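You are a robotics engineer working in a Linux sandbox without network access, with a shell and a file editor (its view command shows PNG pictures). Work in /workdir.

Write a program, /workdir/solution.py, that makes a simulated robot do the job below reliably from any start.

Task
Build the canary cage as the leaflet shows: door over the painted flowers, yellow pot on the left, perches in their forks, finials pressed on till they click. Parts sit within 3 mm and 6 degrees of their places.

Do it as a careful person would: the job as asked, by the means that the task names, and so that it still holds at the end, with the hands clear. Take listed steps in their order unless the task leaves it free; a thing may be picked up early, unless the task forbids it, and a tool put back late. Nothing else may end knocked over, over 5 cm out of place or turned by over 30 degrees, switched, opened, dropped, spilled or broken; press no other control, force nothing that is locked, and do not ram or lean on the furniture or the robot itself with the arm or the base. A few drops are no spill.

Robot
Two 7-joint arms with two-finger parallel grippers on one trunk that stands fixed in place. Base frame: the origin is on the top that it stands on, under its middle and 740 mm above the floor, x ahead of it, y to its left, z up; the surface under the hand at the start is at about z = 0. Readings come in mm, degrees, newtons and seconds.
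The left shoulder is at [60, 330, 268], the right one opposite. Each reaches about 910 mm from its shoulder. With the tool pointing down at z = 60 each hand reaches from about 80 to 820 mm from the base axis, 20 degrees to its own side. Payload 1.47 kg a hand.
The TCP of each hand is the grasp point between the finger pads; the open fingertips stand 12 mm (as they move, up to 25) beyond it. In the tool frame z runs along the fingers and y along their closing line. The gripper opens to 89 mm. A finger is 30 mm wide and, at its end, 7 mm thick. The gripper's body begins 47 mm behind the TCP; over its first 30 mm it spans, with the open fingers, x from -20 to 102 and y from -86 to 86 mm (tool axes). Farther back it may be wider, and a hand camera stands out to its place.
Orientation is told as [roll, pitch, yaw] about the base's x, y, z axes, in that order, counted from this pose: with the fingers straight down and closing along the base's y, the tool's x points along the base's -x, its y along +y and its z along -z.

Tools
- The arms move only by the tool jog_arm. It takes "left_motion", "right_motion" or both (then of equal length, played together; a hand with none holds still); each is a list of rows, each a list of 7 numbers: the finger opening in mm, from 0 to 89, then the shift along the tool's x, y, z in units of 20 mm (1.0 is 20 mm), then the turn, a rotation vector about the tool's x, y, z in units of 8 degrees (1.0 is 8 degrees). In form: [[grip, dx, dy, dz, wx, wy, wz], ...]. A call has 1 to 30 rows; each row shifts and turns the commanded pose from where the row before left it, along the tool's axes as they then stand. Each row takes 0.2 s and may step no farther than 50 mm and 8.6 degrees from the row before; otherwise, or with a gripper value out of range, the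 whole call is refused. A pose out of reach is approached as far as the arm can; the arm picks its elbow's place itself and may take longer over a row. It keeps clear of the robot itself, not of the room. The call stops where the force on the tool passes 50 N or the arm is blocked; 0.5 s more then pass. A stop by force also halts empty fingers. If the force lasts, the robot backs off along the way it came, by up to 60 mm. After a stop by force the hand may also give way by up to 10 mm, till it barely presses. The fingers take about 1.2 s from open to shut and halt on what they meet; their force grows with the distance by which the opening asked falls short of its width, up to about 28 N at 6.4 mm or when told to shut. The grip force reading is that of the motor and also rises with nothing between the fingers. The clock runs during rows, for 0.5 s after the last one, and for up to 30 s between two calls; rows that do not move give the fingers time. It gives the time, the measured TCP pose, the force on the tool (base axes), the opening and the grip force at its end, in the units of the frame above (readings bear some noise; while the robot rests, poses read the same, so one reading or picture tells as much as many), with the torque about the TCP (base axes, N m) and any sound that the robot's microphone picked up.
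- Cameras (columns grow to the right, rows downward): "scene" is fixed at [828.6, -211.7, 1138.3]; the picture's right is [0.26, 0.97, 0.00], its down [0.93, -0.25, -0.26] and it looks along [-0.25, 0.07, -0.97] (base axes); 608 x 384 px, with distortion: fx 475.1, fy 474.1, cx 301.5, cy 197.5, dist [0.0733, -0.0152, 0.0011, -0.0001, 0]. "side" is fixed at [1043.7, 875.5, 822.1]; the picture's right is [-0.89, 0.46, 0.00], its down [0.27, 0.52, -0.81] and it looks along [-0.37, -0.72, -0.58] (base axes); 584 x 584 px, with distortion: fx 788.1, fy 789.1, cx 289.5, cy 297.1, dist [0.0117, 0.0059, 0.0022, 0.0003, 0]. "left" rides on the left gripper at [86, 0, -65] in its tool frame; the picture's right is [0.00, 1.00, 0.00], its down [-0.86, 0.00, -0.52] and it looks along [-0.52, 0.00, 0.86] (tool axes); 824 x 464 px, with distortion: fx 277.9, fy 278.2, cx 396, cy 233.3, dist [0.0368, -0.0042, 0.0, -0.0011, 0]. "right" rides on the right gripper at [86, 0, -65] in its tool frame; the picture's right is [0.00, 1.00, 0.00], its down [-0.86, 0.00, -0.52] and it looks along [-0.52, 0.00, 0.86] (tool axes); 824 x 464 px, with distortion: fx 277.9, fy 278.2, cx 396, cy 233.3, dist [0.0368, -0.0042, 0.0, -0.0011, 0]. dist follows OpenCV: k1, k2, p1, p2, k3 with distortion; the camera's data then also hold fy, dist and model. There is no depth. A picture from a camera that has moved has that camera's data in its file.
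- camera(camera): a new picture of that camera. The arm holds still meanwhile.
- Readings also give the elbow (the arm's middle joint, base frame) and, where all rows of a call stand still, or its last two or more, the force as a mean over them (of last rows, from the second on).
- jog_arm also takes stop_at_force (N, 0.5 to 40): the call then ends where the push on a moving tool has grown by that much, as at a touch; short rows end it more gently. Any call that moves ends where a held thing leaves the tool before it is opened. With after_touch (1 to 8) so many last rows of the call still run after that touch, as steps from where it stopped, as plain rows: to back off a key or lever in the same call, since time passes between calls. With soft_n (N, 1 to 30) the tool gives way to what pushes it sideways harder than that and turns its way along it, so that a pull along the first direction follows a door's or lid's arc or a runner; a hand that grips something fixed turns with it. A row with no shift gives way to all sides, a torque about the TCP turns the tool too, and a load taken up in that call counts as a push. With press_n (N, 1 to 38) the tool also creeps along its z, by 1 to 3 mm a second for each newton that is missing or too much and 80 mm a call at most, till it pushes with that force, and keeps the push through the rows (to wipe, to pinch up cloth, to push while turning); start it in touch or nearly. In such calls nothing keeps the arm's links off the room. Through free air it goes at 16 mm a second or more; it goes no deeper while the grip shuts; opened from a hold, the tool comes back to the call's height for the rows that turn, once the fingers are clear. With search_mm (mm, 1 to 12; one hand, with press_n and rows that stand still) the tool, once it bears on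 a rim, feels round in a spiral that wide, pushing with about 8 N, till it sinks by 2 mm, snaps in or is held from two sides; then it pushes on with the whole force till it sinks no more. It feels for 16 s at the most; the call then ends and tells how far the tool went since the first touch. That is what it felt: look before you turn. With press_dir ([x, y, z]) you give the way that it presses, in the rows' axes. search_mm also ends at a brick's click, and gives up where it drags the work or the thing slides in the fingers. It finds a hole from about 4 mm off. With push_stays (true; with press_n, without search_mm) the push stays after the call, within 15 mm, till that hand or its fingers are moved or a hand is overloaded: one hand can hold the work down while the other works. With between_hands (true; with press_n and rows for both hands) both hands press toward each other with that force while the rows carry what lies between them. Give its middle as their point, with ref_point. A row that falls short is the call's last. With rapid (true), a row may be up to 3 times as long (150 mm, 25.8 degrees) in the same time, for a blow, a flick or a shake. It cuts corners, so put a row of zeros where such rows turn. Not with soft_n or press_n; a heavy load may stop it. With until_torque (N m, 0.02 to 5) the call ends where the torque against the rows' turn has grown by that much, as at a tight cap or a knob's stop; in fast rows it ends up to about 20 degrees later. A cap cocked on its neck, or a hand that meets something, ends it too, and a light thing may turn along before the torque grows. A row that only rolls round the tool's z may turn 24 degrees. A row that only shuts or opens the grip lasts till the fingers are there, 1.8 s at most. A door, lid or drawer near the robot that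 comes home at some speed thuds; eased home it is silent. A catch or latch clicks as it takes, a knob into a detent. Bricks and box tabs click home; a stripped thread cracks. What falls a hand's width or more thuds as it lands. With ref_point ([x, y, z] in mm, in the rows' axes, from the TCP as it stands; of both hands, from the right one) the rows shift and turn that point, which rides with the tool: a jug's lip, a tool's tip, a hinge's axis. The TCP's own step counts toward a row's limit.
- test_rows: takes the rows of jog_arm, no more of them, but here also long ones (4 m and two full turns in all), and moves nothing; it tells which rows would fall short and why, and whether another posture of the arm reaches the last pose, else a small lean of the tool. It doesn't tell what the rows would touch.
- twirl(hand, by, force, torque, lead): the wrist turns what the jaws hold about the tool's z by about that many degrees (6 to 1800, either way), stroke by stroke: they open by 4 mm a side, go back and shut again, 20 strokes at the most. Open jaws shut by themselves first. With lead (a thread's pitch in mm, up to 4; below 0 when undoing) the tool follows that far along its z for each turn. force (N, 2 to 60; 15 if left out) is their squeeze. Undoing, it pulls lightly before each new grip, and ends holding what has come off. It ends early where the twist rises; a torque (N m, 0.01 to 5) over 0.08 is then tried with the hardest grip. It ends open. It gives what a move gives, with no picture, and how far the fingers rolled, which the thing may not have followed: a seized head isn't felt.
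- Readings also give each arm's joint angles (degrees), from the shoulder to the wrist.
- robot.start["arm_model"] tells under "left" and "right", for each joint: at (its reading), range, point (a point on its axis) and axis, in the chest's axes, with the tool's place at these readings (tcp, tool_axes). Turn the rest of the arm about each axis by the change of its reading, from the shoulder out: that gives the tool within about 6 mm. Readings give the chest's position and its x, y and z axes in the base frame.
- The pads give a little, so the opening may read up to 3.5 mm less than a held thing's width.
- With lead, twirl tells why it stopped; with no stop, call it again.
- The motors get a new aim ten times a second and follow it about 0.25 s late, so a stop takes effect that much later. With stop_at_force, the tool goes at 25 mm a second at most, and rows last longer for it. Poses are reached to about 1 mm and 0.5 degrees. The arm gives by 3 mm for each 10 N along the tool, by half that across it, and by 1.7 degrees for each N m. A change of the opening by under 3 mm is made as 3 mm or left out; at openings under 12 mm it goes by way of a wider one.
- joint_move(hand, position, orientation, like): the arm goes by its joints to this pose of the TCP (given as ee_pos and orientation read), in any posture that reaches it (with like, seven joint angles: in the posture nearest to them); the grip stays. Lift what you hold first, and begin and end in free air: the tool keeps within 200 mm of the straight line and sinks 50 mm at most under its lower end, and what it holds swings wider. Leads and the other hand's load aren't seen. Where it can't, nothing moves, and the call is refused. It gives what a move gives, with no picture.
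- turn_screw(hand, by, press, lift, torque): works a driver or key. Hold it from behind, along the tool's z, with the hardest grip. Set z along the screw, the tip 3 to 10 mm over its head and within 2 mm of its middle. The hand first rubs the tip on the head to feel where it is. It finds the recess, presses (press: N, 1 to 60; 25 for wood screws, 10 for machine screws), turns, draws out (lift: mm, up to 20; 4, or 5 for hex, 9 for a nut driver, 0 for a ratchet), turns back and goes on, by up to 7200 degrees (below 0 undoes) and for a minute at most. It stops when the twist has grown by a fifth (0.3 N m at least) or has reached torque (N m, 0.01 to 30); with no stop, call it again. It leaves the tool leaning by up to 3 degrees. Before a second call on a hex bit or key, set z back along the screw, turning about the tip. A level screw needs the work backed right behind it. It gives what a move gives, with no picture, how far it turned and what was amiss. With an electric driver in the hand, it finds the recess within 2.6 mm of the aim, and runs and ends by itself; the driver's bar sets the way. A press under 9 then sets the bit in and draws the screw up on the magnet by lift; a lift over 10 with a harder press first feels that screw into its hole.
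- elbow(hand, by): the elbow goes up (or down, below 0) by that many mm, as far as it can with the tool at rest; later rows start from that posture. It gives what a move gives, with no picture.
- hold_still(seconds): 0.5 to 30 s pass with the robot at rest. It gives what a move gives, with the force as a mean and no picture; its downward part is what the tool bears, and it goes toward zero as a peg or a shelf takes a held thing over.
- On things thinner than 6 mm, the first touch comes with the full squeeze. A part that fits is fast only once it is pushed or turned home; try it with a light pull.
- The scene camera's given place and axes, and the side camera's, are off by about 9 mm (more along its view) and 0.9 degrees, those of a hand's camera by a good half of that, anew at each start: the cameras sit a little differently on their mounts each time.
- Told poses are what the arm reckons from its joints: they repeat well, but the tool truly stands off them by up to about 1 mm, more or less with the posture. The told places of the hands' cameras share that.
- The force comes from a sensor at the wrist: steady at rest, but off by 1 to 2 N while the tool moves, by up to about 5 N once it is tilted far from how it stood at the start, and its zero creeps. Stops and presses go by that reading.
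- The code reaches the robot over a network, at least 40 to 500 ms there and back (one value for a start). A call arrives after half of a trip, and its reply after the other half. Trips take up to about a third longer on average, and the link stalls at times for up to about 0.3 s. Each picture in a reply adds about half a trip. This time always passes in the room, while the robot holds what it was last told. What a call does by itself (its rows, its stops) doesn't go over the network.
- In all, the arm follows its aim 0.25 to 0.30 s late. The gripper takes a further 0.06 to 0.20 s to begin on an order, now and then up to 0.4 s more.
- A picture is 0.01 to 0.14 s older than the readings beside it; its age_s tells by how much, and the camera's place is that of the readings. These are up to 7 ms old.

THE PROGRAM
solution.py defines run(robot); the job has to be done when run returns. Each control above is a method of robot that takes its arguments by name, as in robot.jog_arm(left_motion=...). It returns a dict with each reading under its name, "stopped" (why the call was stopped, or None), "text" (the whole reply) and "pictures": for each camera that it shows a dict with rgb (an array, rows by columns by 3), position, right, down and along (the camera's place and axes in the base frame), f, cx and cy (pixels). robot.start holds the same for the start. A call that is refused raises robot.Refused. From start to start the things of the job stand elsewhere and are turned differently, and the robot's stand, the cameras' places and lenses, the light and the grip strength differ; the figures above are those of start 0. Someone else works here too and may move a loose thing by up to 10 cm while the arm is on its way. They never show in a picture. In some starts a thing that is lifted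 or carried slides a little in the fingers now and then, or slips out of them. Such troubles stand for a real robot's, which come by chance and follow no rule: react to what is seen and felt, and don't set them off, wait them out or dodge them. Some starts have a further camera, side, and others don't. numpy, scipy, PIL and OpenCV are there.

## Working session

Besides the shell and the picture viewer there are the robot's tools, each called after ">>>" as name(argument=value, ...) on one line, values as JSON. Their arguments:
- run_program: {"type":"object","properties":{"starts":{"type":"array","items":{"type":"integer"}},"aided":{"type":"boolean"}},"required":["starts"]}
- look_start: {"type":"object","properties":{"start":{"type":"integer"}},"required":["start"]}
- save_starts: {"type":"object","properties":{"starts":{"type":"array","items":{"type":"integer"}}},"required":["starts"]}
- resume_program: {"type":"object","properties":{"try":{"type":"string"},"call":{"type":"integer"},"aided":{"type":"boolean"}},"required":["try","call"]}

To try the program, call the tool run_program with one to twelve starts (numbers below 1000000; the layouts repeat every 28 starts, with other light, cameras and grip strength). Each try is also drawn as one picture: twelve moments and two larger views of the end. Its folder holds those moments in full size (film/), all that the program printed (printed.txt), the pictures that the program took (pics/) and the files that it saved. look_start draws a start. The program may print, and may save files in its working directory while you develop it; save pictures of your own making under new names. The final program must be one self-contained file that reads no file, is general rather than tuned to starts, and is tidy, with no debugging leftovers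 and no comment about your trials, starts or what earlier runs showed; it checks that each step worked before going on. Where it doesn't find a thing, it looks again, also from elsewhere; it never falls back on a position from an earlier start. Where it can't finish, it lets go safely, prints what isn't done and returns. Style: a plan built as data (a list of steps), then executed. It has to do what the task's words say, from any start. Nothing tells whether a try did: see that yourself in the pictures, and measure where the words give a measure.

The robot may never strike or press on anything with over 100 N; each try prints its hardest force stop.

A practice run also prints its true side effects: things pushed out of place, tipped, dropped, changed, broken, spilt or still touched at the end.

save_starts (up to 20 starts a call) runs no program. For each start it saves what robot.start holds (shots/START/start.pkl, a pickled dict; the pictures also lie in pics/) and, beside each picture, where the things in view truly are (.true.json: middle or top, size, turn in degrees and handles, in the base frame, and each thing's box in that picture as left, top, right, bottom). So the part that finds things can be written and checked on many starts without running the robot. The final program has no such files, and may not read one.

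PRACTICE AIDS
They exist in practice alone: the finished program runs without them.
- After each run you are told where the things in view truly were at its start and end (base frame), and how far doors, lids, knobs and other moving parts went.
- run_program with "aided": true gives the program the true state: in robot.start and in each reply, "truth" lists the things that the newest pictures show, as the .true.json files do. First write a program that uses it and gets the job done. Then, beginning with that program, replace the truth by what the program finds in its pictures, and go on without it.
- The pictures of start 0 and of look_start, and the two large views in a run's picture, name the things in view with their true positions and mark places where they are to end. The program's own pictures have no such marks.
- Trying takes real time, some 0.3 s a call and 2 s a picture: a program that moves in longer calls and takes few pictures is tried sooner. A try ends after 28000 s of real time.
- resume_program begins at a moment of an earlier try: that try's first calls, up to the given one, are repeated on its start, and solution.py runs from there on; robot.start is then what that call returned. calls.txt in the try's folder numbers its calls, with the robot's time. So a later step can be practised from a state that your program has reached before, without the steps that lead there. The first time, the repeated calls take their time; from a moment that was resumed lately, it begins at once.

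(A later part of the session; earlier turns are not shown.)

```bash
cd /workdir && cat src/e_look.py
```

```text
# ------------------------------------------------------------------------------- finding things

SEEN = 0.42             # least support for a fit of something whose place is about known
SURE = 0.8              # score from which a loose thing counts as recognised
ON_TABLE = (4, 4, 0.5, 0.2, 0.2, 2)     # how far the pose of a big, flat thing may be off
FINIALS = [f'finial {i + 1}' for i in range(4)]


class Room:
    """What the robot knows of the things round it, and its ways of finding them."""

    def __init__(self, robot):
        self.link = Link(robot)
        self.arms = [Arm(self.link, side) for side in ('left', 'right')]
        models = {'leaflet': leaflet_model(), 'base': base_model(), 'board': board_model(),
                  'mat': mat_model(), 'roof': roof_model(), 'tray': tray_model(),
                  'yellow pot': pot_model('yellow'), 'blue pot': pot_model('blue'),
                  **{name: model for name, model, _ in RACKED}, **dict.fromkeys(FINIALS, FINIAL)}
        self.parts = {name: Part(name, model) for name, model in models.items()}
        self.base, self.board, self.mat = (self.parts[name] for name in ('base', 'board', 'mat'))
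        self.scene_correction = np.zeros(9)

    @property
    def fence(self):
        """The wall, which stands beyond the mat as seen from the kit board."""
        outward = self.mat.middle - self.board.middle
        edge = flat(*self.mat.middle[:2], 0, np.degrees(np.arctan2(outward[Y], outward[X])))
        return [box(200, 2000, 0, 1000, x=390).moved(edge)]

    def screens(self, *but):
        """The solids that hide things, without those of some parts."""
        return [solid for part in self.parts.values() if part.known and part not in but
                for solid in part.solids(opaque=True)]

    def obstacles(self, *but):
        """The solids that the arms must keep clear of."""
        loads = [arm.load for arm in self.arms]
        solids = [solid for part in self.parts.values()
                  if part.known and part not in (*but, *loads) for solid in part.solids()]
        return solids + self.fence if self.mat.known else solids

    def nearest_arm(self, point):
        return min(self.arms, key=lambda arm: norm(point - arm.shoulder))

    def park(self, *arms):
        for arm in arms:
            if norm(as_six(inv(arm.parking) @ arm.pose)) > 10:
                arm.travel(arm.parking, self.obstacles())

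    def move(self, arm, tool):
        """Brings one hand to a pose, with the other out of the way."""
        self.park(*[other for other in self.arms if other is not arm])
        arm.travel(tool, self.obstacles())

    def tour(self, arm, points, distances, count, but=(), apart=35.0, gap=25.0):
        """Looks at some points from several sides; yields each view while the hand is there."""
        tools, rays, cost = viewpoints(arm, points, distances, self.obstacles(), self.screens(*but), gap)
        novelty = np.full(len(tools), apart)
        for _ in range(count + 4):
            if count == 0 or not np.isfinite(cost).any():
                return
            best = np.argmin(cost - novelty / 7)
            try:
                self.move(arm, tools[best])
            except NoWay:
                cost[norm(tools[:, :3, 3] - tools[best, :3, 3]) < 50] = np.inf
                continue
            spin = angle_between(tools[:, :3, X], tools[best, :3, X]) * (apart > 45)
            novelty = np.minimum(novelty, angle_between(rays, rays[best]) + spin / 2)
            count -= 1
            yield arm.look()

    def scene(self):
        self.park(*self.arms)
        return View(self.link.picture('scene'), self.scene_correction)

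    def raise_arms(self):
        """Takes the hands straight up and aside, so that the scene camera sees the table."""
        for arm in self.arms:
            pose = arm.pose
            pose[Z, 3] = max(pose[Z, 3], arm.parking[Z, 3])
            arm.follow(between(arm.aim, pose, 30, 5)[1:])
            arm.swing(arm.joints(arm.parking)[0])

    def find_big_things(self):
        """Finds the leaflet, the roof, the base, the kit board and the mat from afar."""
        view = self.scene()
        for name in ('leaflet', 'roof', 'base', 'board'):
            part = self.parts[name]
            found = detect([view], part.model, [])
            if not found or found[0][0] < 0.3:
                raise Trouble(f'the {name} is not to be seen')
            part.pose = fit([view], part.model, found[0][1], self.screens(part), ON_TABLE).pose
        self.find_mat([view])
        for name, _, local in RACKED:
            self.parts[name].put(self.board.pose @ local, self.board)

    def find_mat(self, views):
        """Finds the mat, most of which may be covered: by the roof at one end, or anyhow."""
        mat, roof = self.mat, self.parts['roof']
        poses = [roof.pose @ flat(0, y, 0, 90) for y in (-75, 75) if roof.holder is None]
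        poses += [pose for _, pose in detect(views, mat.model, [], (mat if mat.known else roof).middle, 200)]
        mat.pose = self.measure(mat, views, (6, 6, 0.5, 0.2, 0.2, 3), poses + [mat.local] * mat.known).pose

    def calibrate_cameras(self):
        """Calibrates each hand's camera on the base, and shifts the scene camera to agree."""
        from_afar = self.base.pose
        for arm in self.arms:
            for _ in range(3):
                sockets = apply(self.base.pose, corners(210, 140, BASE_TOP + 1))
                views = list(self.tour(arm, sockets, (260, 320, 380), 5, [self.base], 90.0, 40.0))
                if len(views) < 3:
                    raise Trouble(f'the {arm.side} hand gets no view of the base')
                correction, pose, misfit = calibrate(views, self.base)
                if misfit < 0.3:
                    break
                self.find_big_things()
            else:
                raise Trouble(f'the {arm.side} camera could not be calibrated')
            arm.correction, self.base.pose = correction, pose
        error = (self.base.pose - from_afar)[:3, 3]
        for name in ('leaflet', 'roof', 'board', 'mat'):
            self.parts[name].pose = shift(*error) @ self.parts[name].pose
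        self.scene_correction[:3] += self.scene().told[:3, :3].T @ error

    def find_front(self):
        """Turns the base's frame so that the painted flowers are on its -y side."""
        options = []
        for arm, twin in itertools.product(self.arms, self.base.pose @ HALF_TURN):
            points = apply(twin, grid((-75, -28, 0, 28, 75), [-91], (13, 23)))
            tools, rays, cost = viewpoints(arm, points, (220, 280, 340), self.obstacles(), self.screens(), 25)
            cost = cost + 40 * np.maximum(0.45 - rays @ twin[:3, Y], 0)
            options += [(cost[i], arm, tools[i], twin) for i in np.argsort(cost)[:4]]
        for _, arm, tool, twin in sorted(options, key=lambda option: option[0]):
            try:
                self.move(arm, tool)
            except NoWay:
                continue
            view = arm.look()
            twin = fit([view], self.base.model, twin, self.screens(self.base), ON_TABLE).pose
            contrast = flower_contrast(view, twin, self.screens(self.base))
            if contrast is not None and not 0.3 < contrast < 0.7:
                self.base.pose = twin if contrast > 0.5 else twin @ turn(Z, 180)
                return
        raise Trouble('the painted flowers are not to be seen')

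    def measure(self, top, views, spread, poses):
        """The best fit of a thing together with the tall ones that ride on it, from some poses."""
        riders = [part for part in self.parts.values() if part.holder is top
                  and (top is not self.base or part.model is POST or part.name == 'roof')]
        fits = [fit(views, top.model, levelled(pose), self.screens(top, *riders), spread,
                    riders=[(part.model, part.local) for part in riders]) for pose in poses]
        return max(fits, key=lambda found: found.support + likeness(views, top.model, found.pose) / 2)

    def find_again(self, top):
        """Finds the base or the kit board, which may have been shifted with all that is on it."""
        view, roof, poses = self.scene(), self.parts['roof'], [top.pose]
        sign, grounds = (roof, (POST_TOP,)) if roof.holder is top else (top, ())
        for _, pose in detect([view], sign.model, [], top.middle, 150, 2, grounds)[:3]:
            poses.append(nearest_twin(top.model, pose, top.pose))
        top.pose = self.measure(top, [view], ON_TABLE, poses).pose
        arm = min(self.arms, key=lambda arm: (arm.load is not None, norm(top.middle - arm.shoulder)))
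        views = list(self.tour(arm, top.middle + grid((-60, 60), (-60, 60), [0]), (330, 400), 2, [top]))
        found = self.measure(top, views, ON_TABLE, [top.pose])
        if found.support < SEEN:
            raise Lost(f'the {top.name} is not to be found')
        top.pose = found.pose

    def survey(self, top, names):
        """Measures the kit board or the mat from close by, and finds what lies loose on it."""
        arm, views = self.nearest_arm(top.middle), []
        for _ in range(2):
            middle = top.middle
            outward = unit((middle - arm.shoulder) * (1, 1, 0))
            points = middle + 100 * outward + grid((-60, 60), (-60, 60), [10])
            views = list(self.tour(arm, points, (300, 360), 2))
            if top is self.mat:
                self.find_mat(views)
            top.pose = self.measure(top, views, ON_TABLE, [top.pose]).pose
            if norm(top.middle - middle) < 40:
                break
        for part in (self.parts[name] for name in names):
            if not (part.known and self.recognise(part, views, part.middle, 40, [part.pose])):
                part.holder = part.local = None
                self.recognise(part, views, top.middle, 260)

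    def recognise(self, part, views, near, radius, guesses=()):
        """Looks for a part in some pictures, and notes its pose if it is there."""
        model = part.model
        by_cage = distance_to(self.base.solids(), near * (1, 1, 0)) < radius
        grounds = (TRAY_FLOOR, BASE_TOP) if by_cage else ()
        alike = [other for other in self.parts.values()
                 if other.known and other is not part and model.colours[0] in other.model.colours]
        views = [view.without([solid for other in alike for solid in other.solids()[other.model.plinth:]])
                 for view in views]
        for score, found in views and recognise(views, model, self.screens(part), near, radius, grounds, guesses):
            middle = apply(found.pose, model.middle[None])[0]
            if score > SURE - 1.5 * model.faint and all(norm(middle - other.middle) > 14 for other in alike):
                part.put(found.pose)
                return True
        return False

    def inspect(self, part, near, radius, guesses=()):
        """Looks for a part near a place, from two sides."""
        reach = max(170, 1.1 * part.model.size, 2 * radius)
        points = near + grid((-8, 8), (-8, 8), [5])
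        views = list(self.tour(self.nearest_arm(near), points, reach * np.array([1, 1.3, 1.6]), 2, [part]))
        if part.model is FINIAL:
            found = self.measure(self.mat, views, (1.5, 1.5, 0.3, 0.1, 0.1, 0.4), [self.mat.pose])
            self.mat.pose = found.pose if found.support > SEEN else self.mat.pose
        return self.recognise(part, views, near, radius, guesses)

    def locate(self, part, guesses=()):
        """Finds a part: where it last was, then round there, then anywhere on the table."""
        if part.known:
            last = part.middle
            if self.inspect(part, last, 15, [part.pose, *guesses]):
                return
            last[Z] = 25
            if self.inspect(part, last, 140, guesses) and self.inspect(part, part.middle, 15, [part.pose]):
                return
        part.holder = part.local = None
        tried = []
        for score, pose in detect([self.scene()], part.model, self.screens(), count=3):
            place = apply(pose, part.model.middle[None])[0]
            if score > 0.25 and len(tried) < 3 and all(norm(place - other) > 30 for other in tried):
                tried.append(place)
                if self.inspect(part, place, 45):
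                    return
        along = self.mat.middle - self.board.middle
        for share, out in grid((0, 1, 0.5, -0.2, 1.2), (110, -60, -230)):
            place = self.board.middle + share * along + out * unit(np.cross((0, 0, 1), along))
            views = list(self.tour(self.nearest_arm(place), place[None], (330, 400), 1))
            if self.recognise(part, views, place, 220) and self.inspect(part, part.middle, 25):
                return
        part.holder = part.local = None
        raise Lost(f'the {part.name} is not to be found')
```

```bash
cd /workdir && cat src/f_work.py
```

```text
# ------------------------------------------------------------------------------------ building

GRAZE = 3.0             # N, at which a part is taken to have met a rim
TOUCH = 6.0             # N, at which other guarded moves end
PRESSES = 24.0, 38.0, 38.0, 38.0        # N, tried in turn on a finial
IN_RACK = (1.5, 1.5, 0.5, 1, 0.5, 1)
# Places at which an opening is felt for, round the one at which it was seen.
FEELERS = 1.4 * np.array([(0, 0), (0, 1), (0, -1), (1, 0), (-1, 0), (1, 1), (1, -1), (-1, 1),
                          (-1, -1), (0, 2), (0, -2), (2, 0), (-2, 0)])


class Builder(Room):
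    """Takes the parts and fits them into the cage."""

    def measure_cage(self, views):
        """Measures the base again; tells whether it may still be where it was."""
        found = self.measure(self.base, views, (3, 3, 0.7, 0.2, 0.2, 1), [self.base.pose])
        if found.count > 40 and found.support > SEEN:
            self.base.pose = found.pose
        return found.count <= 40 or found.support > SEEN

    def measure_load(self, arm, view):
        """Measures how the part sits in the fingers: as they took it, unless it has clearly slid."""
        part, before, pads = arm.load, arm.pose @ arm.gripped, arm.pose @ shift(z=16)
        pads = pads @ turn(Y, np.degrees(np.arctan2(-pads[Z, X], -pads[Z, Z])))
        best, seen = None, SEEN - part.model.faint
        for slide in ((1, 1, 1, 1, 1, 1), (2, 1, 6, 1, 5, 1), (8, 1, 10, 2, 25, 2)):
            if best is None or slide[X] == 2 or best.support < seen:
                found = fit([view], part.model, before, self.screens(part),
                            np.multiply(part.model.play, slide), pads)
                needed = best and max(best.support + 0.05 + 3 / (best.count + 1), SEEN + 0.03)
                if best is None or (found.support > needed and found.count > 0.8 * best.count):
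                    best, slid = found, best is not None
        if best.support > seen - 0.08 and best.count > 20:
            part.pose = nearest_twin(part.model, best.pose, before)
            arm.gripped = part.local if slid else arm.gripped

    def look_again(self, arm, part, hold):
        """Measures a part that the open hand is near; gives the tool's pose for gripping it."""
        loose = (3, 3, 0.7, 0.5, 0.5, 200 / part.model.size)
        spread, frame = (loose, None) if part.holder is None else (IN_RACK, part.pose)
        found = fit([arm.look()], part.model, part.pose, self.screens(part), spread, frame)
        if found.support < SEEN - part.model.faint:
            raise Trouble(f'the {part.name} is not where it was')
        part.pose = nearest_twin(part.model, found.pose, part.pose)
        return part.pose @ hold

    def take(self, part, leg):
        """Grips a part and lifts it, looking at it again from above and with the fingers round it."""
        arm, grasp = leg.arm, leg.grasp
        hold = inv(part.pose) @ leg.source @ grasp.tool
        arm.grip(min(grasp.opening, arm.opening))
        self.move(arm, part.pose @ hold @ shift(z=-BACK_OFF))
        arm.grip(grasp.opening)
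        tool = self.look_again(arm, part, hold)
        arm.glide(tool @ shift(z=-BACK_OFF))
        try:
            if arm.glide(tool @ shift(z=-9), 5, TOUCH) or arm.glide(tool, 2, TOUCH):
                if norm((tool - arm.pose)[:3, 3]) > 3:
                    raise Trouble(f'the fingers met something on the way to the {part.name}')
                arm.glide(arm.pose @ shift(z=-2))
            off = inv(arm.pose) @ self.look_again(arm, part, hold)
            if norm(off[:3, 3]) > 5:
                raise Trouble(f'the {part.name} has moved')
            arm.grip(grasp.width - 8)
            if abs(arm.width - grasp.width) > min(3, grasp.width / 2):
                raise Trouble(f'the fingers did not get hold of the {part.name}')
        except Trouble:
            arm.grip(grasp.opening)
            arm.glide(tool @ shift(z=-BACK_OFF))
            raise
        leg.source = arm.pose @ shift(off[X, 3], 0, off[Z, 3]) @ inv(grasp.tool)
        part.put(leg.source, arm)
        arm.load, arm.held, arm.gripped = part, arm.width, part.local
        arm.glide(shift(z=part.model.lift) @ arm.aim, 8)

    def let_go(self, arm, opening):
        """Opens the fingers and draws them back."""
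        arm.load.put(arm.load.pose)
        arm.load = None
        arm.grip(opening)
        with suppress(NoWay):
            arm.glide(arm.aim @ shift(z=-BACK_OFF), 12)

    def aim(self, arm, seat):
        """Brings the part over its seat, by pictures that show both; False if the seat has gone."""
        part = arm.load

        def over():
            return shift(z=seat.hover) @ nearest_twin(part.model, seat.pose, part.pose)

        asides = shift(*np.dot(seat.asides, unit(arm.pose[:3, :2].T * (1, 1, 0))).T)
        strains = arm.strain_at(asides @ over() @ inv(part.local)) + np.arange(len(asides)) / 2
        aside = asides[strains.argmin()]
        for _ in range(3):
            if displacement(part.model, aside @ over(), part.pose) > 1:
                arm.carry(aside @ over())
            view = arm.look()
            self.measure_load(arm, view)
            if seat.final and not self.measure_cage([view]):
                return False
            if displacement(part.model, aside @ over(), part.pose) < 4:
                break
        arm.carry(over())
        return True

    def enter(self, arm, seat, goal):
        """Feels for the opening of a seat; gives the goal that the part went toward, or None."""
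        for offset in FEELERS @ levelled(goal)[:3, :2].T:
            home = shift(*offset) @ goal
            arm.carry(shift(z=seat.depth + 4) @ home)
            arm.carry(shift(z=max(seat.depth - 10, seat.short - 2)) @ home, 1.2, GRAZE)
            if height_over(arm.load, goal) < seat.entered:
                return home
        return None

    def thread(self, arm, seat, goal):
        """Starts a panel in its grooves; gives the goal that it then goes toward, or None.

        It goes in aslant, one corner after the other.  Each corner keeps well clear of the bottom
        of its groove; the post that already holds the first one has play enough for that.
        """
        length = 2 * arm.load.model.solids[0].half[X]

        def held(frame, along, first, second):
            """The panel's pose for an offset along it and the y and z of its corners."""
            (y, z), (yaw, pitch) = np.add(first, second) / 2, np.degrees(np.subtract(first, second) / length)
            slant = shift(along, y, seat.depth + z) @ turn(Z, yaw) @ turn(Y, -pitch)
            return frame @ slant @ inv(frame) @ goal

        def goes_in(above, below):
            arm.carry(above, 8)
            free = arm.read('contact_force')[Z]
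            return not arm.carry(below, 1.0, GRAZE) and arm.read('contact_force')[Z] < free + GRAZE / 2

        frame = min(goal @ HALF_TURN, key=lambda frame: arm.strain_at(
            held(frame, 0, (0, 4), (0, 16)) @ inv(arm.load.local)))
        feelers = FEELERS[FEELERS[:, X] >= 0]
        for back, y in feelers:
            start = -1.7 - back
            if goes_in(held(frame, start, (y, 4), (y, 16)), held(frame, start, (y, -6), (y, 6))):
                break
        else:
            return None
        for ahead, side in feelers + (start + 3.4, y):
            if goes_in(held(frame, ahead, (y, -6), (side, 4)), held(frame, ahead, (y, -6), (side, -6))):
                home = held(frame, (start + ahead) / 2, (y, -seat.depth), (side, -seat.depth))
                arm.carry(shift(z=seat.depth - 8) @ home)
                return home
        return None

    def lower(self, arm, seat):
        """Lowers the part onto its seat; tells whether it went in."""
        part = arm.load
        home = goal = nearest_twin(part.model, seat.pose, part.pose)
        self.link.clicked = False
        if seat.depth:
            home = (self.thread if seat.grooved else self.enter)(arm, seat, goal)
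            if home is None:
                return False
        if height_over(part, goal) > seat.short + 9:
            arm.carry(shift(z=seat.short + 6) @ home, 4, 2 * TOUCH)
        if height_over(part, goal) > seat.short + 1:
            arm.carry(shift(z=seat.short - 2) @ home, 1.5, TOUCH)
        if seat.depth and not seat.grooved:
            self.measure_load(arm, arm.look())
        return not seat.depth or height_over(part, goal) < min(seat.short + 5, seat.entered)

    def press(self, seat):
        """Presses a finial home with the shut fingertips, till it clicks."""
        finial = min(self.fitted('finial'), key=lambda part: norm((part.pose - seat.pose)[:3, 3]))
        forces = list(PRESSES)
        for arm, tool in plan_pushes(self.arms, seat.pose, self.obstacles(finial))[:8]:
            arm.grip(0)
            try:
                self.move(arm, shift(z=20) @ tool)
            except NoWay:
                continue
            arm.glide(shift(z=-5) @ tool, 2, TOUCH)
            # Under load the arm gives outward as well as upward, so it has to push a little inward.
            way = unit(0.3 * unit((arm.shoulder - tool[:3, 3]) * (1, 1, 0)) - (0, 0, 1))
            arm.follow([arm.aim] * 12, press_n=forces.pop(0), press_dir=(way @ tool[:3, :3]).tolist())
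            arm.glide(shift(*-45 * way) @ arm.aim, 8)
            if self.link.clicked:
                return
            if not forces:
                break
        raise Trouble('a finial does not click')

    def put(self, part, leg):
        """Carries the part to its seat, fits it there and lets go."""
        arm, seat = leg.arm, leg.seat
        for _ in range(3):
            goal = nearest_twin(part.model, seat.pose, leg.goal)
            self.move(arm, shift(z=seat.hover) @ goal @ inv(part.local))
            if not self.aim(arm, seat):
                self.find_again(self.base)
                continue
            above = arm.aim
            if self.lower(arm, seat):
                part.pose = nearest_twin(part.model, seat.pose, part.pose)
                return self.let_go(arm, leg.grasp.opening)
            arm.glide(above, 8)
        raise Trouble(f'the {part.name} does not go in')

    def sits_right(self, part, seat, views):
        """Whether the pictures show a part at its place in the cage; if so, it rides on the base."""
        self.measure_cage(views)
        goal = nearest_twin(part.model, seat.pose, part.pose)
        found = fit(views, part.model, goal, self.screens(part), (2, 2, 1.5, 2, 2, 2))
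        middles = apply(np.array([goal, found.pose]), part.model.middle[None])[:, 0]
        right = (found.support > SEEN - part.model.faint and norm(middles[0] - middles[1]) < 2.5
                 and norm(as_six(inv(goal) @ nearest_twin(part.model, found.pose, goal))[3:]) < 4)
        part.put(goal if right else part.pose, self.base if right else None)
        return right

    def verify(self, part, seat):
        """Looks at a part's place from two sides."""
        middle = apply(seat.pose, part.model.middle[None])
        reach = max(170, 1.1 * part.model.size) * np.array([1, 1.3, 1.6])
        views = list(self.tour(self.nearest_arm(middle[0]), middle, reach, 2, [part]))
        return bool(views) and self.sits_right(part, seat, views)

    def recover(self, part, leg):
        """Gets the hand free after a mishap: a part that it still holds goes back where it was."""
        arm = leg.arm
        if arm.load is not None and arm.holding:
            back = Seat(self.board, inv(self.board.pose) @ leg.source,
                        part.model.lift - 16, part.model.lift + 5, final=False)
            try:
                self.put(part, Leg(arm, leg.grasp, part.pose, back, leg.source, 0.0))
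            except Slipped:
                pass
        if arm.load is not None:
            self.let_go(arm, leg.grasp.opening)

    def stand_down(self):
        """Sets down whatever a hand holds, and takes the hands away."""
        for arm in self.arms:
            with suppress(Trouble):
                if arm.load is not None:
                    arm.glide(shift(z=-apply(arm.load.pose, arm.load.model.skin)[:, Z].min()) @ arm.aim, 4, GRAZE)
                    self.let_go(arm, arm.width + 14)
            with suppress(Trouble):
                self.park(arm)

    def fitted(self, kind):
        return [part for name, part in self.parts.items()
                if name.startswith(kind) and part.holder is self.base]

    def spare(self, kind):
        return [part for name, part in self.parts.items()
                if name.startswith(kind) and part.holder is not self.base]

    def effort(self, part, seat, solids=None):
        solids = self.obstacles(part) if solids is None else solids
        leg = part.known and plan_leg(self.arms, part, seat, self.board, solids)
        return leg.cost if leg else np.inf

    def choose(self, kind, seat):
        """Of the parts of a kind that are still to be fitted, the one that is easiest to bring."""
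        spare = self.spare(kind)
        if len(spare) == 1:
            return spare[0]
        return min(spare, key=lambda part: (self.effort(part, seat), part.known))

    def way_for_base(self, panels):
        """The short slide of the base, if any, after which the panels are easiest to fit."""
        base, start = self.base, self.base.pose
        tall = self.fence + self.parts['leaflet'].solids()

        def effort(way):
            base.pose = shift(*way) @ start
            efforts = [min(self.effort(part, seat, tall) for part in self.spare(kind)) for kind, seat in panels]
            base.pose = start
            return max(efforts) + norm(way) / 50

        if effort(np.zeros(3)) < 2 * LEG_COST:
            return np.zeros(3)
        inward = unit((self.nearest_arm(base.middle).shoulder - base.middle) * (1, 1, 0))
        ways = [length * turn(Z, angle)[:3, :3] @ inward for length, angle in grid((25, 42), (0, -30, 30))]
        others, skin = self.obstacles(base), apply(start, base.model.skin)
        return min([np.zeros(3)] + [way for way in ways if distance_to(others, skin + way).min() > 8], key=effort)

    def draw_base_near(self, panels):
        """Slides the base a little toward the robot if the hands can't reach over its far side."""
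        base, arm, way = self.base, self.nearest_arm(self.base.middle), self.way_for_base(panels)
        goal, grasps = shift(*way) @ base.pose, base.model.grasps
        for _ in range(3):
            way = (goal - base.pose)[:3, 3] * (1, 1, 0)
            if norm(way) < 8:
                return
            costs = stances(arm, base.model, base.pose, grasps, 0, self.obstacles(base))[:, 0]
            costs -= [3 * unit(way) @ unit(base.pose[:3, :3] @ grasp.tool[:3, 3]) for grasp in grasps]
            grasp = grasps[costs.argmin()]
            with suppress(Trouble):
                self.take(base, Leg(arm, grasp, base.pose, None, goal, 0.0))
                arm.glide(shift(*way) @ arm.aim, 3, 4 * TOUCH)
            if arm.load is base:
                self.let_go(arm, grasp.opening)
            self.find_again(base)

    def fit_part(self, kind, seat):
        """Brings one part to its seat, setting it down on the way where it needs another grasp."""
        part, guesses, trouble = self.choose(kind, seat), [], None
        for _ in range(10):
            leg = None
            try:
                if part.holder is None or guesses:
                    self.locate(part, guesses)
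                    if displacement(part.model, seat.pose, part.pose) < 6 and self.verify(part, seat):
                        return
                guesses = [part.pose, seat.pose]
                leg = plan_leg(self.arms, part, seat, self.board, self.obstacles(part))
                if leg is None:
                    part, guesses = self.choose(kind, seat), []
                    raise Trouble(f'no grasp brings the {kind} to its place')
                self.take(part, leg)
                self.put(part, leg)
                if leg.seat.final and (self.sits_right(part, seat, [leg.arm.look()])
                                       or self.verify(part, seat)):
                    return
            except Lost:
                raise
            except Trouble as error:
                trouble = error
                if leg is not None:
                    self.recover(part, leg)
                if leg is not None and part.holder is self.board:
                    self.find_again(self.board)
        raise trouble or Trouble(f'the {kind} does not sit right')


def height_over(part, goal):
    """How far the part is above its goal, where that is most."""
    points = part.model.spheres[:, :3]
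    return (apply(nearest_twin(part.model, part.pose, goal), points) - apply(goal, points))[:, Z].max()


def displacement(model, pose, other):
    """How far the farthest point of a part is moved from one pose to the other."""
    points = model.spheres[:, :3]
    return norm(apply(pose, points) - apply(nearest_twin(model, other, pose), points)).max()


# ------------------------------------------------------------------------------------- the job

def make_plan(builder):
    """The job as a list of steps: what each brings about, its action and the action's arguments."""
    def seat(*details):
        return Seat(builder.base, *details)

    def fit_step(kind, place):
        return f'{kind} fitted', builder.fit_part, (kind, place)

    def finial_steps(socket):
        place = seat(shift(*socket, ROOF_TOP + 1.5), 10.5, 25, 5)
        return [('finial put on', builder.fit_part, ('finial', place)),
                ('finial pressed home', builder.press, (place,))]

    panels = [(kind, seat(flat(x, y, BASE_TOP, yaw), 141, 168, 0, ((-30, 0), (0, 25), (0, -25)), True))
              for kind, x, y, yaw in (('back panel', 0, 70, 180), ('end panel', -105, 0, 90),
                                      ('end panel', 105, 0, 90), ('door panel', 0, -70, 0))]
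    return [
        ('arms out of the view', builder.raise_arms, ()),
        ('base and kit found', builder.find_big_things, ()),
        ('cameras calibrated', builder.calibrate_cameras, ()),
        ('front of the base found', builder.find_front, ()),
        ('kit board surveyed', builder.survey, (builder.board, ['yellow pot', 'blue pot'])),
        ('mat surveyed', builder.survey, (builder.mat, ['roof', 'tray', *FINIALS])),
        ('base within reach', builder.draw_base_near, (panels,)),
        fit_step('tray', seat(shift(z=24), 10, 25, 6.5)),
        fit_step('yellow pot', seat(shift(-55, 0, TRAY_FLOOR), 9, 24)),
        fit_step('blue pot', seat(shift(55, 0, TRAY_FLOOR), 9, 24)),
        *[fit_step('post', seat(flat(*SOCKETS[i], 10, 90 * i), 24, 38)) for i in range(4)],
        *[fit_step(*panel) for panel in panels],
        *[fit_step('perch', seat(flat(x, 0, 109, 90) @ turn(Y, -90), 8, 88)) for x in (-44, 44)],
        fit_step('roof', seat(shift(z=POST_TOP), 19, 34, 0, ((0, 70), (0, -70)))),
        ('finials found', builder.survey, (builder.mat, FINIALS)),
        *[step for socket in SOCKETS for step in finial_steps(socket)],
        ('hands clear', builder.park, builder.arms),
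    ]


def run(robot):
    builder = Builder(robot)
    plan = make_plan(builder)
    for index, (_, action, arguments) in enumerate(plan):
        try:
            action(*arguments)
        except Trouble as trouble:
            builder.stand_down()
            print(f'Stopped: {trouble}.  Not done:', ', '.join(step[0] for step in plan[index:]))
            return
    print('The cage is built.')
```

```bash
cd /workdir && cat dev/z_log.py; cat dev/t31.py; cat dev/lg.sh; cat dev/ed.py; cat dev/rp.py; ls runs
```

```text
# ======================= dev only =======================
import sys as _sys, time as _time, pickle as _pickle, os as _os, traceback as _tb
np.set_printoptions(precision=1, suppress=True, linewidth=200)
_L = open('log.txt', 'w'); _S = {'n': 0, 'pic': 0, 'b': None, 'ov': 0}
_FITS = open('fits.pkl', 'wb')
def _log(*a): print(*a, file=_L, flush=True)
def _desc(p): return '(%.1f %.1f %.1f|%.1f|%s)' % (*p[:3, 3], np.degrees(np.arctan2(p[1, 0], p[0, 0])), np.round(p[:3, 2], 2).tolist())
def _name(model):
    for p in _S['b'].parts.values():
        if p.model is model: return p.name.split()[0] if model in () or p.name[-1].isdigit() else p.name
    return '?'
_call = Link.call
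def _c(self, control, **k):
    _S['n'] += 1
    r = _call(self, control, **k)
    side = k.get('hand') or ('left' if 'left_motion' in k else 'right' if 'right_motion' in k else None)
    if side:
        n = len(k.get(side + '_motion', []))
        opt = {a: b for a, b in k.items() if a in ('stop_at_force', 'press_n', 'search_mm', 'soft_n')}
        snd = [l[:120] for l in r['text'].split('\n') if 'heard' in l]
        if 'press_n' in k: open('press.txt', 'a').write(r['text'] + '\n\n')
        _log('   #%d t%.0f %s %s%s %s w%.1f F%s j3=%.0f' % (_S['n'], r['time'], control[:3], side[0], n or '', np.array(r[side + '_ee_pos']), r[side + '_grip_width'], np.array(r[side + '_contact_force']), r[side + '_joint angles'][2]), opt or '', r['stopped'] or '', snd or '')
    return r
Link.call = _c
def _p(self, camera):
    _S['n'] += 1; _S['pic'] += 1
    r = self.robot.camera(camera=camera); _S['truth'] = r.get('truth')
    pic = r['pictures'][camera]; pic['n'] = _S['n']; pic['k'] = _S['pic']
    return pic
Link.picture = _p
def _truth(model, pose):
    T = _S.get('truth'); T = T.get('things') if isinstance(T, dict) else T
    if not T: return ''
    P = np.vstack([apply(s.pose, grid(*[(-h, h) for h in s.half])) for s in model.solids]); c = apply(pose, ((P.min(0) + P.max(0)) / 2)[None])[0]
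    t = min(T, key=lambda t: norm(t['centre'] - c))
    return 'T%s t%s' % (t['centre'] - c, t['tilt']) if norm(t['centre'] - c) < 30 else ''
_fit = fit
def fit(views, model, pose, solids, spread, frame=None, riders=()):
    t = _time.process_time(); r = _fit(views, model, pose, solids, spread, frame, riders)
    who = _sys._getframe(1).f_code.co_name; up = _sys._getframe(2).f_code.co_name
    if who[0] == '<': who, up = up, _sys._getframe(3).f_code.co_name
    if who == 'measure': who, up = (up, _sys._getframe(4).f_code.co_name)
    if who == 'measure_load': who += str(_sys._getframe(1).f_locals['slide'][0])
    if who not in ('scored', 'calibrate') or 'self' in _sys._getframe(1).f_locals:
        fr = shift(*apply(pose, model.middle[None])[0]) if frame is None else frame
        _log('  fit %s<%s %s pics%s sup %.2f n%d d%s -> %s %.1fs' % (who, up, _name(model), [v.picture['n'] for v in views], r.support, r.count, as_six(inv(fr) @ r.pose @ inv(pose) @ fr), _desc(r.pose), _time.process_time() - t), _truth(model, r.pose))
        _pickle.dump(dict(who=who, up=up, name=_name(model), pose=pose, solids=[(s.pose, s.half, s.round) for s in solids], spread=spread, frame=frame, riders=[(_name(m), l) for m, l in riders], views=[(v.picture['n'], v.picture['k'], v.correction, v.tool, getattr(v, 'opening', 89)) for v in views], out=r.pose, sup=r.support), _FITS); _FITS.flush()
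        if _OVERLAYS and views:
            _S['ov'] += 1; v = views[-1]; im = cv2.resize(v.picture['rgb'][..., ::-1], None, fx=2, fy=2, interpolation=cv2.INTER_CUBIC); us = []
            for m, l in [(model, np.eye(4)), *riders]:
                E = Edges(v, m, r.pose @ l, solids).scan(4); o, w = E.match(.6); us += list(E.pixels)
                for u, ww in zip(E.pixels, w): cv2.circle(im, tuple(int(round(((a + .5) * 2 - .5) * 8)) for a in u), 8, (255, 0, 255) if ww > .4 else (0, 255, 255), -1, cv2.LINE_AA, 3)
            if us:
                lo = np.maximum(np.min(us, 0) * 2 - 70, 0).astype(int); hi = (np.max(us, 0) * 2 + 70).astype(int); im = im[lo[1]:hi[1], lo[0]:hi[0]]
            _os.makedirs('ov', exist_ok=True); cv2.imwrite('ov/%04d_%s_%s.jpg' % (v.picture['n'], who, _name(model).replace(' ', '')), im)
    return r
_rec = recognise
def recognise(views, model, solids, near, radius, *a, **k):
    t = _time.process_time(); r = _rec(views, model, solids, near, radius, *a, **k)
    _log('  recognise %s pics%s r%d' % (_name(model), [v.picture['n'] for v in views], radius), *['%.2f/%.2f/%d%s' % (s, f.support, f.count, _desc(f.pose)) for s, f in r[:3]], '%.1fs' % (_time.process_time() - t))
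    return r
_cal = calibrate
def calibrate(*a):
    r = _cal(*a); _log('  calibrate', np.round(r[0], 2).tolist(), _desc(r[1]), '%.2f' % r[2]); return r
_flo = flower_contrast
def flower_contrast(*a):
    r = _flo(*a); _log('  flowers', r); return r
_pl = plan_leg
def plan_leg(arms, part, *a, **k):
    t = _time.process_time(); r = _pl(arms, part, *a, **k)
    _log(' LEG', part.name, r and '%s %s c%.1f at%s z%s %s>%s' % (r.arm.side, 'final' if r.seat.final else 'rest', r.cost, r.grasp.tool[:3, 3], np.round(r.grasp.tool[:3, 2], 2).tolist(), _desc(r.source), _desc(r.goal)), '%.1fs' % (_time.process_time() - t))
    return r
_ti = Trouble.__init__
def _t(self, *a): _ti(self, *a); _log(' !!', type(self).__name__, *a)
Trouble.__init__ = _t
def _wrap(name):
    f = getattr(Builder, name)
    def g(self, *a, **k):
        _log(' >', name); r = f(self, *a, **k)
        if r is not None: _log(' <', name, r)
        return r
    setattr(Builder, name, g)
for _n in ('take', 'put', 'lower', 'sits_right', 'locate', 'recover', 'verify', 'find_again'):
    if hasattr(Builder, _n): _wrap(_n)
def _state(b):
    nm = lambda h: None if h is None else getattr(h, 'name', None) or h.side
    return dict(parts={n: (nm(p.holder), p.local, {k: v for k, v in vars(p).items() if k not in ('name', 'model', 'holder', 'local')}) for n, p in b.parts.items()}, arms=[(a.correction, a.opening, a.shoulder) for a in b.arms], scene=b.scene_correction, n=_S['n'])
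def run(robot):
    first = 0
    if _RESUME:
        st = _pickle.loads(_RESUME); first = st['index']; _S['n'] = st['n']
        robot.start.setdefault('arm_model', {s: {'point': [a[2] - robot.start['chest position']]} for s, a in zip(('left', 'right'), st['arms'])})
    b = _S['b'] = Builder(robot); plan = make_plan(b)
    if _RESUME:
        for n, (h, l, more) in st['parts'].items(): b.parts[n].holder, b.parts[n].local = b.parts.get(h), l; vars(b.parts[n]).update(more)
        for a, (c, o, _) in zip(b.arms, st['arms']): a.correction, a.opening = c, o
        b.scene_correction = st["scene"]
    t0 = _time.time(); _os.makedirs('st', exist_ok=True)
    for index, (text, action, arguments) in list(enumerate(plan))[first:_LAST]:
        _log('== %d %s  call %d  real %.0f' % (index, text, _S['n'], _time.time() - t0))
        _pickle.dump({**_state(b), 'index': index}, open('st/%d.pkl' % index, 'wb'))
        try: action(*arguments)
        except Trouble as trouble:
            print('Stopped at', text, ':', trouble); _log('== 99 stand down call 0 real 0'); b.stand_down(); return
        except Exception:
            _log(_tb.format_exc()); print('CRASH', text, _tb.format_exc()[-300:]); return
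    print('built', _S['n'], 'calls', round(_time.time() - t0), 's')
# offline planner test from measured states
exec(open('/workdir/dev/rp.py').read())
class R:
    def __init__(s,st):s.start=st
def load(run,step=6):
    s=int(run.split('start')[1])%28
    b=Builder(R(pickle.load(open(f'shots/{s}/start.pkl','rb'))));st=pickle.load(open(f'runs/{run}/st/{step}.pkl','rb'))
    for n,(h,l,more) in st['parts'].items(): b.parts[n].holder,b.parts[n].local=b.parts.get(h),l
    for a,(c,o,_) in zip(b.arms,st['arms']): a.correction=c
    b.scene_correction=st['scene']
    return b
def desc(p): return '(%d %d %d|%s)'%(*p.middle,np.round(p.pose[:3,2],1).tolist()) if p.known else '?'
if __name__=='__main__' and sys.argv[0].endswith('t31.py'):
  only=os.environ.get('ONLY')
  for run in sys.argv[1:]:
    b=load(run);out=''
    if not only: print(run,*[n[:2]+desc(b.parts[n]) for n in ['yellow pot','blue pot',*FINIALS]])
    for text,act,args in make_plan(b):
        if act==b.draw_base_near:
            way=b.way_for_base(*args);b.base.pose=shift(*way)@b.base.pose;out+=' way%s'%way[:2]
        if act!=b.fit_part: continue
        n,seat=args
        if only and n not in only: b.spare(n)[0].put(seat.pose,b.base);continue
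        p=b.choose(n,seat);n=p.name
        if not p.known: out+=' '+n+'?';p.put(seat.pose,b.base);continue
        o=''
        for k in range(4):
            leg=plan_leg(b.arms,p,seat,b.board,b.obstacles(p))
            if leg is None:o+='X';break
            o+=leg.arm.side[0]+('%.0f'%leg.cost if leg.cost>6 and k==0 else '');p.put(leg.goal)
            if leg.seat.final:break
        p.put(seat.pose,b.base);out+=' '+n[:2]+n[-1]+':'+o if len(o)>1 or o=='X' else ''
    print('  ',run,out,flush=True)
#!/bin/bash
# lg.sh RUN FROM [N] [all]
f=runs/$1/log.txt
if [ -n "$4" ]; then sed -n "/^== $2 /,\$p" $f; else sed -n "/^== $2 /,\$p" $f | grep -v '^   #'; fi | sed -E 's/ [0-9]+\.[0-9]s$//; s/\[0\.0, -?0\.0, 1\.0\]|\[-0\.0, -?0\.0, 1\.0\]/up/g; s/  +/ /g; s/measure_//' | cut -c1-${W:-150} | head -${3:-40}
A,B,C,D,E_,F=['/workdir/src/%s.py'%n for n in('a_models','b_vision','c_arm','d_plan','e_look','f_work')]
def sub(f,a,b):
    s=open(f).read();assert s.count(a)==1,(f,a,s.count(a));open(f,'w').write(s.replace(a,b))
def between(f,a,b,new):
    s=open(f).read();assert s.count(a)==1,(f,a,s.count(a));i=s.index(a);j=len(s) if b is None else s.index(b,i);open(f,'w').write(s[:i]+new+s[j:])
import glob,os,json,pickle,re,sys
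os.chdir('/workdir')
exec(''.join(open(f).read() for f in sorted(glob.glob('/workdir/src/*.py'))))
np.set_printoptions(precision=2,suppress=True,linewidth=200)
def MODELS():
    return {'leaflet': leaflet_model(), 'base': base_model(), 'board': board_model(),'mat': mat_model(), 'roof': roof_model(), 'tray': tray_model(),'yellow pot': pot_model('yellow'), 'blue pot': pot_model('blue'),'post':POST,'back panel':LONG_PANEL,'end':END_PANEL,'perch':PERCH,'finial':FINIAL}
M=MODELS()
def picture(run,k):
    f=[f for f in sorted(glob.glob(f'runs/{run}/pics/*.png'),key=lambda f:int(os.path.basename(f).split('_')[0])) if '/000_' not in f][k-1];p=json.load(open(f[:-3]+'json'));p['rgb']=cv2.imread(f)[...,::-1].copy();return p
def centre(model,pose):
    P = np.vstack([apply(s.pose, grid(*[(-h, h) for h in s.half])) for s in model.solids]); return apply(pose, ((P.min(0) + P.max(0)) / 2)[None])[0]
def recs(pat):
    for d in sorted(glob.glob(f'runs/{pat}')):
        run=d[5:];L=[l for l in open(d+'/log.txt') if l.startswith('  fit ')];f=open(d+'/fits.pkl','rb')
        for l in L:
            r=pickle.load(f);r['run']=run;r['line']=l;m=re.search(r'T\[(.*?)\]',l)
            r['true']=centre(M[r['name']],r['out'])+np.array(m[1].split(),float) if m and r['name'] in M else None
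            r['n']=r['views'][-1][0] if r['views'] else 0
            yield r
def rviews(r): return [View(picture(r['run'],k),c,t,o) for n,k,c,t,o in r['views']]
def rsolids(r): return [Solid(*s) for s in r['solids']]
def refit(r,model=None,views=None,**k):
    a=dict(pose=r['pose'],solids=rsolids(r),spread=r['spread'],frame=r['frame'],riders=[(M[n],l) for n,l in r['riders']]);a.update(k)
    return fit(views or rviews(r),model or M[r['name']],**a)
def draw(v,items,solids=(),z=2,crop=True):
    im=cv2.resize(v.picture['rgb'][...,::-1],None,fx=z,fy=z,interpolation=cv2.INTER_CUBIC);us=[]
    for m,p in items:
        E=Edges(v,m,p,list(solids)).scan(4);o,w=E.match(.6);us+=list(E.pixels)
        for u,ww in zip(E.pixels,w): cv2.circle(im,tuple(int(round(((a+.5)*z-.5)*8)) for a in u),8,(255,0,255) if ww>.4 else (0,255,255),-1,cv2.LINE_AA,3)
    if us and crop:
        lo=np.maximum(np.min(us,0)*z-70,0).astype(int);hi=(np.max(us,0)*z+70).astype(int);im=im[lo[1]:hi[1],lo[0]:hi[0]]
    return im
def show(ims,H=400,cols=3):
    ims=[cv2.resize(i,None,fx=min(H/i.shape[0],1500/cols/i.shape[1]),fy=min(H/i.shape[0],1500/cols/i.shape[1]),interpolation=cv2.INTER_AREA) for i in ims]
    ims=[np.pad(i[:H],((0,max(0,H-i.shape[0])),(0,3),(0,0))) for i in ims]
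    rows=[np.hstack(ims[k:k+cols]) for k in range(0,len(ims),cols)];W=max(r.shape[1] for r in rows)
    cv2.imwrite('/workdir/v/a.png',np.vstack([np.pad(r,((0,0),(0,W-r.shape[1]),(0,0))) for r in rows]))
003_start4
004_start4
005_start4
006_start4
007_start4
008_start4
009_start0
009_start1
009_start12
009_start2
009_start21
009_start25
009_start26
009_start28
009_start3
009_start33
009_start7
009_start9
010_start4
011_start4
012_start24
012_start4
013_start4
014_start24
015_start24
016_start24
017_start2
017_start24
017_start4
018_start2
018_start24
018_start4
019_start12
019_start2
019_start24
019_start4
020_start12
021_start12
022_start12
023_start0
023_start2
023_start24
023_start25
023_start26
023_start3
023_start4
023_start7
024_start0
024_start2
024_start24
024_start25
024_start26
024_start4
025_start1
025_start10
025_start15
025_start18
025_start19
025_start21
025_start22
025_start27
025_start5
025_start9
```

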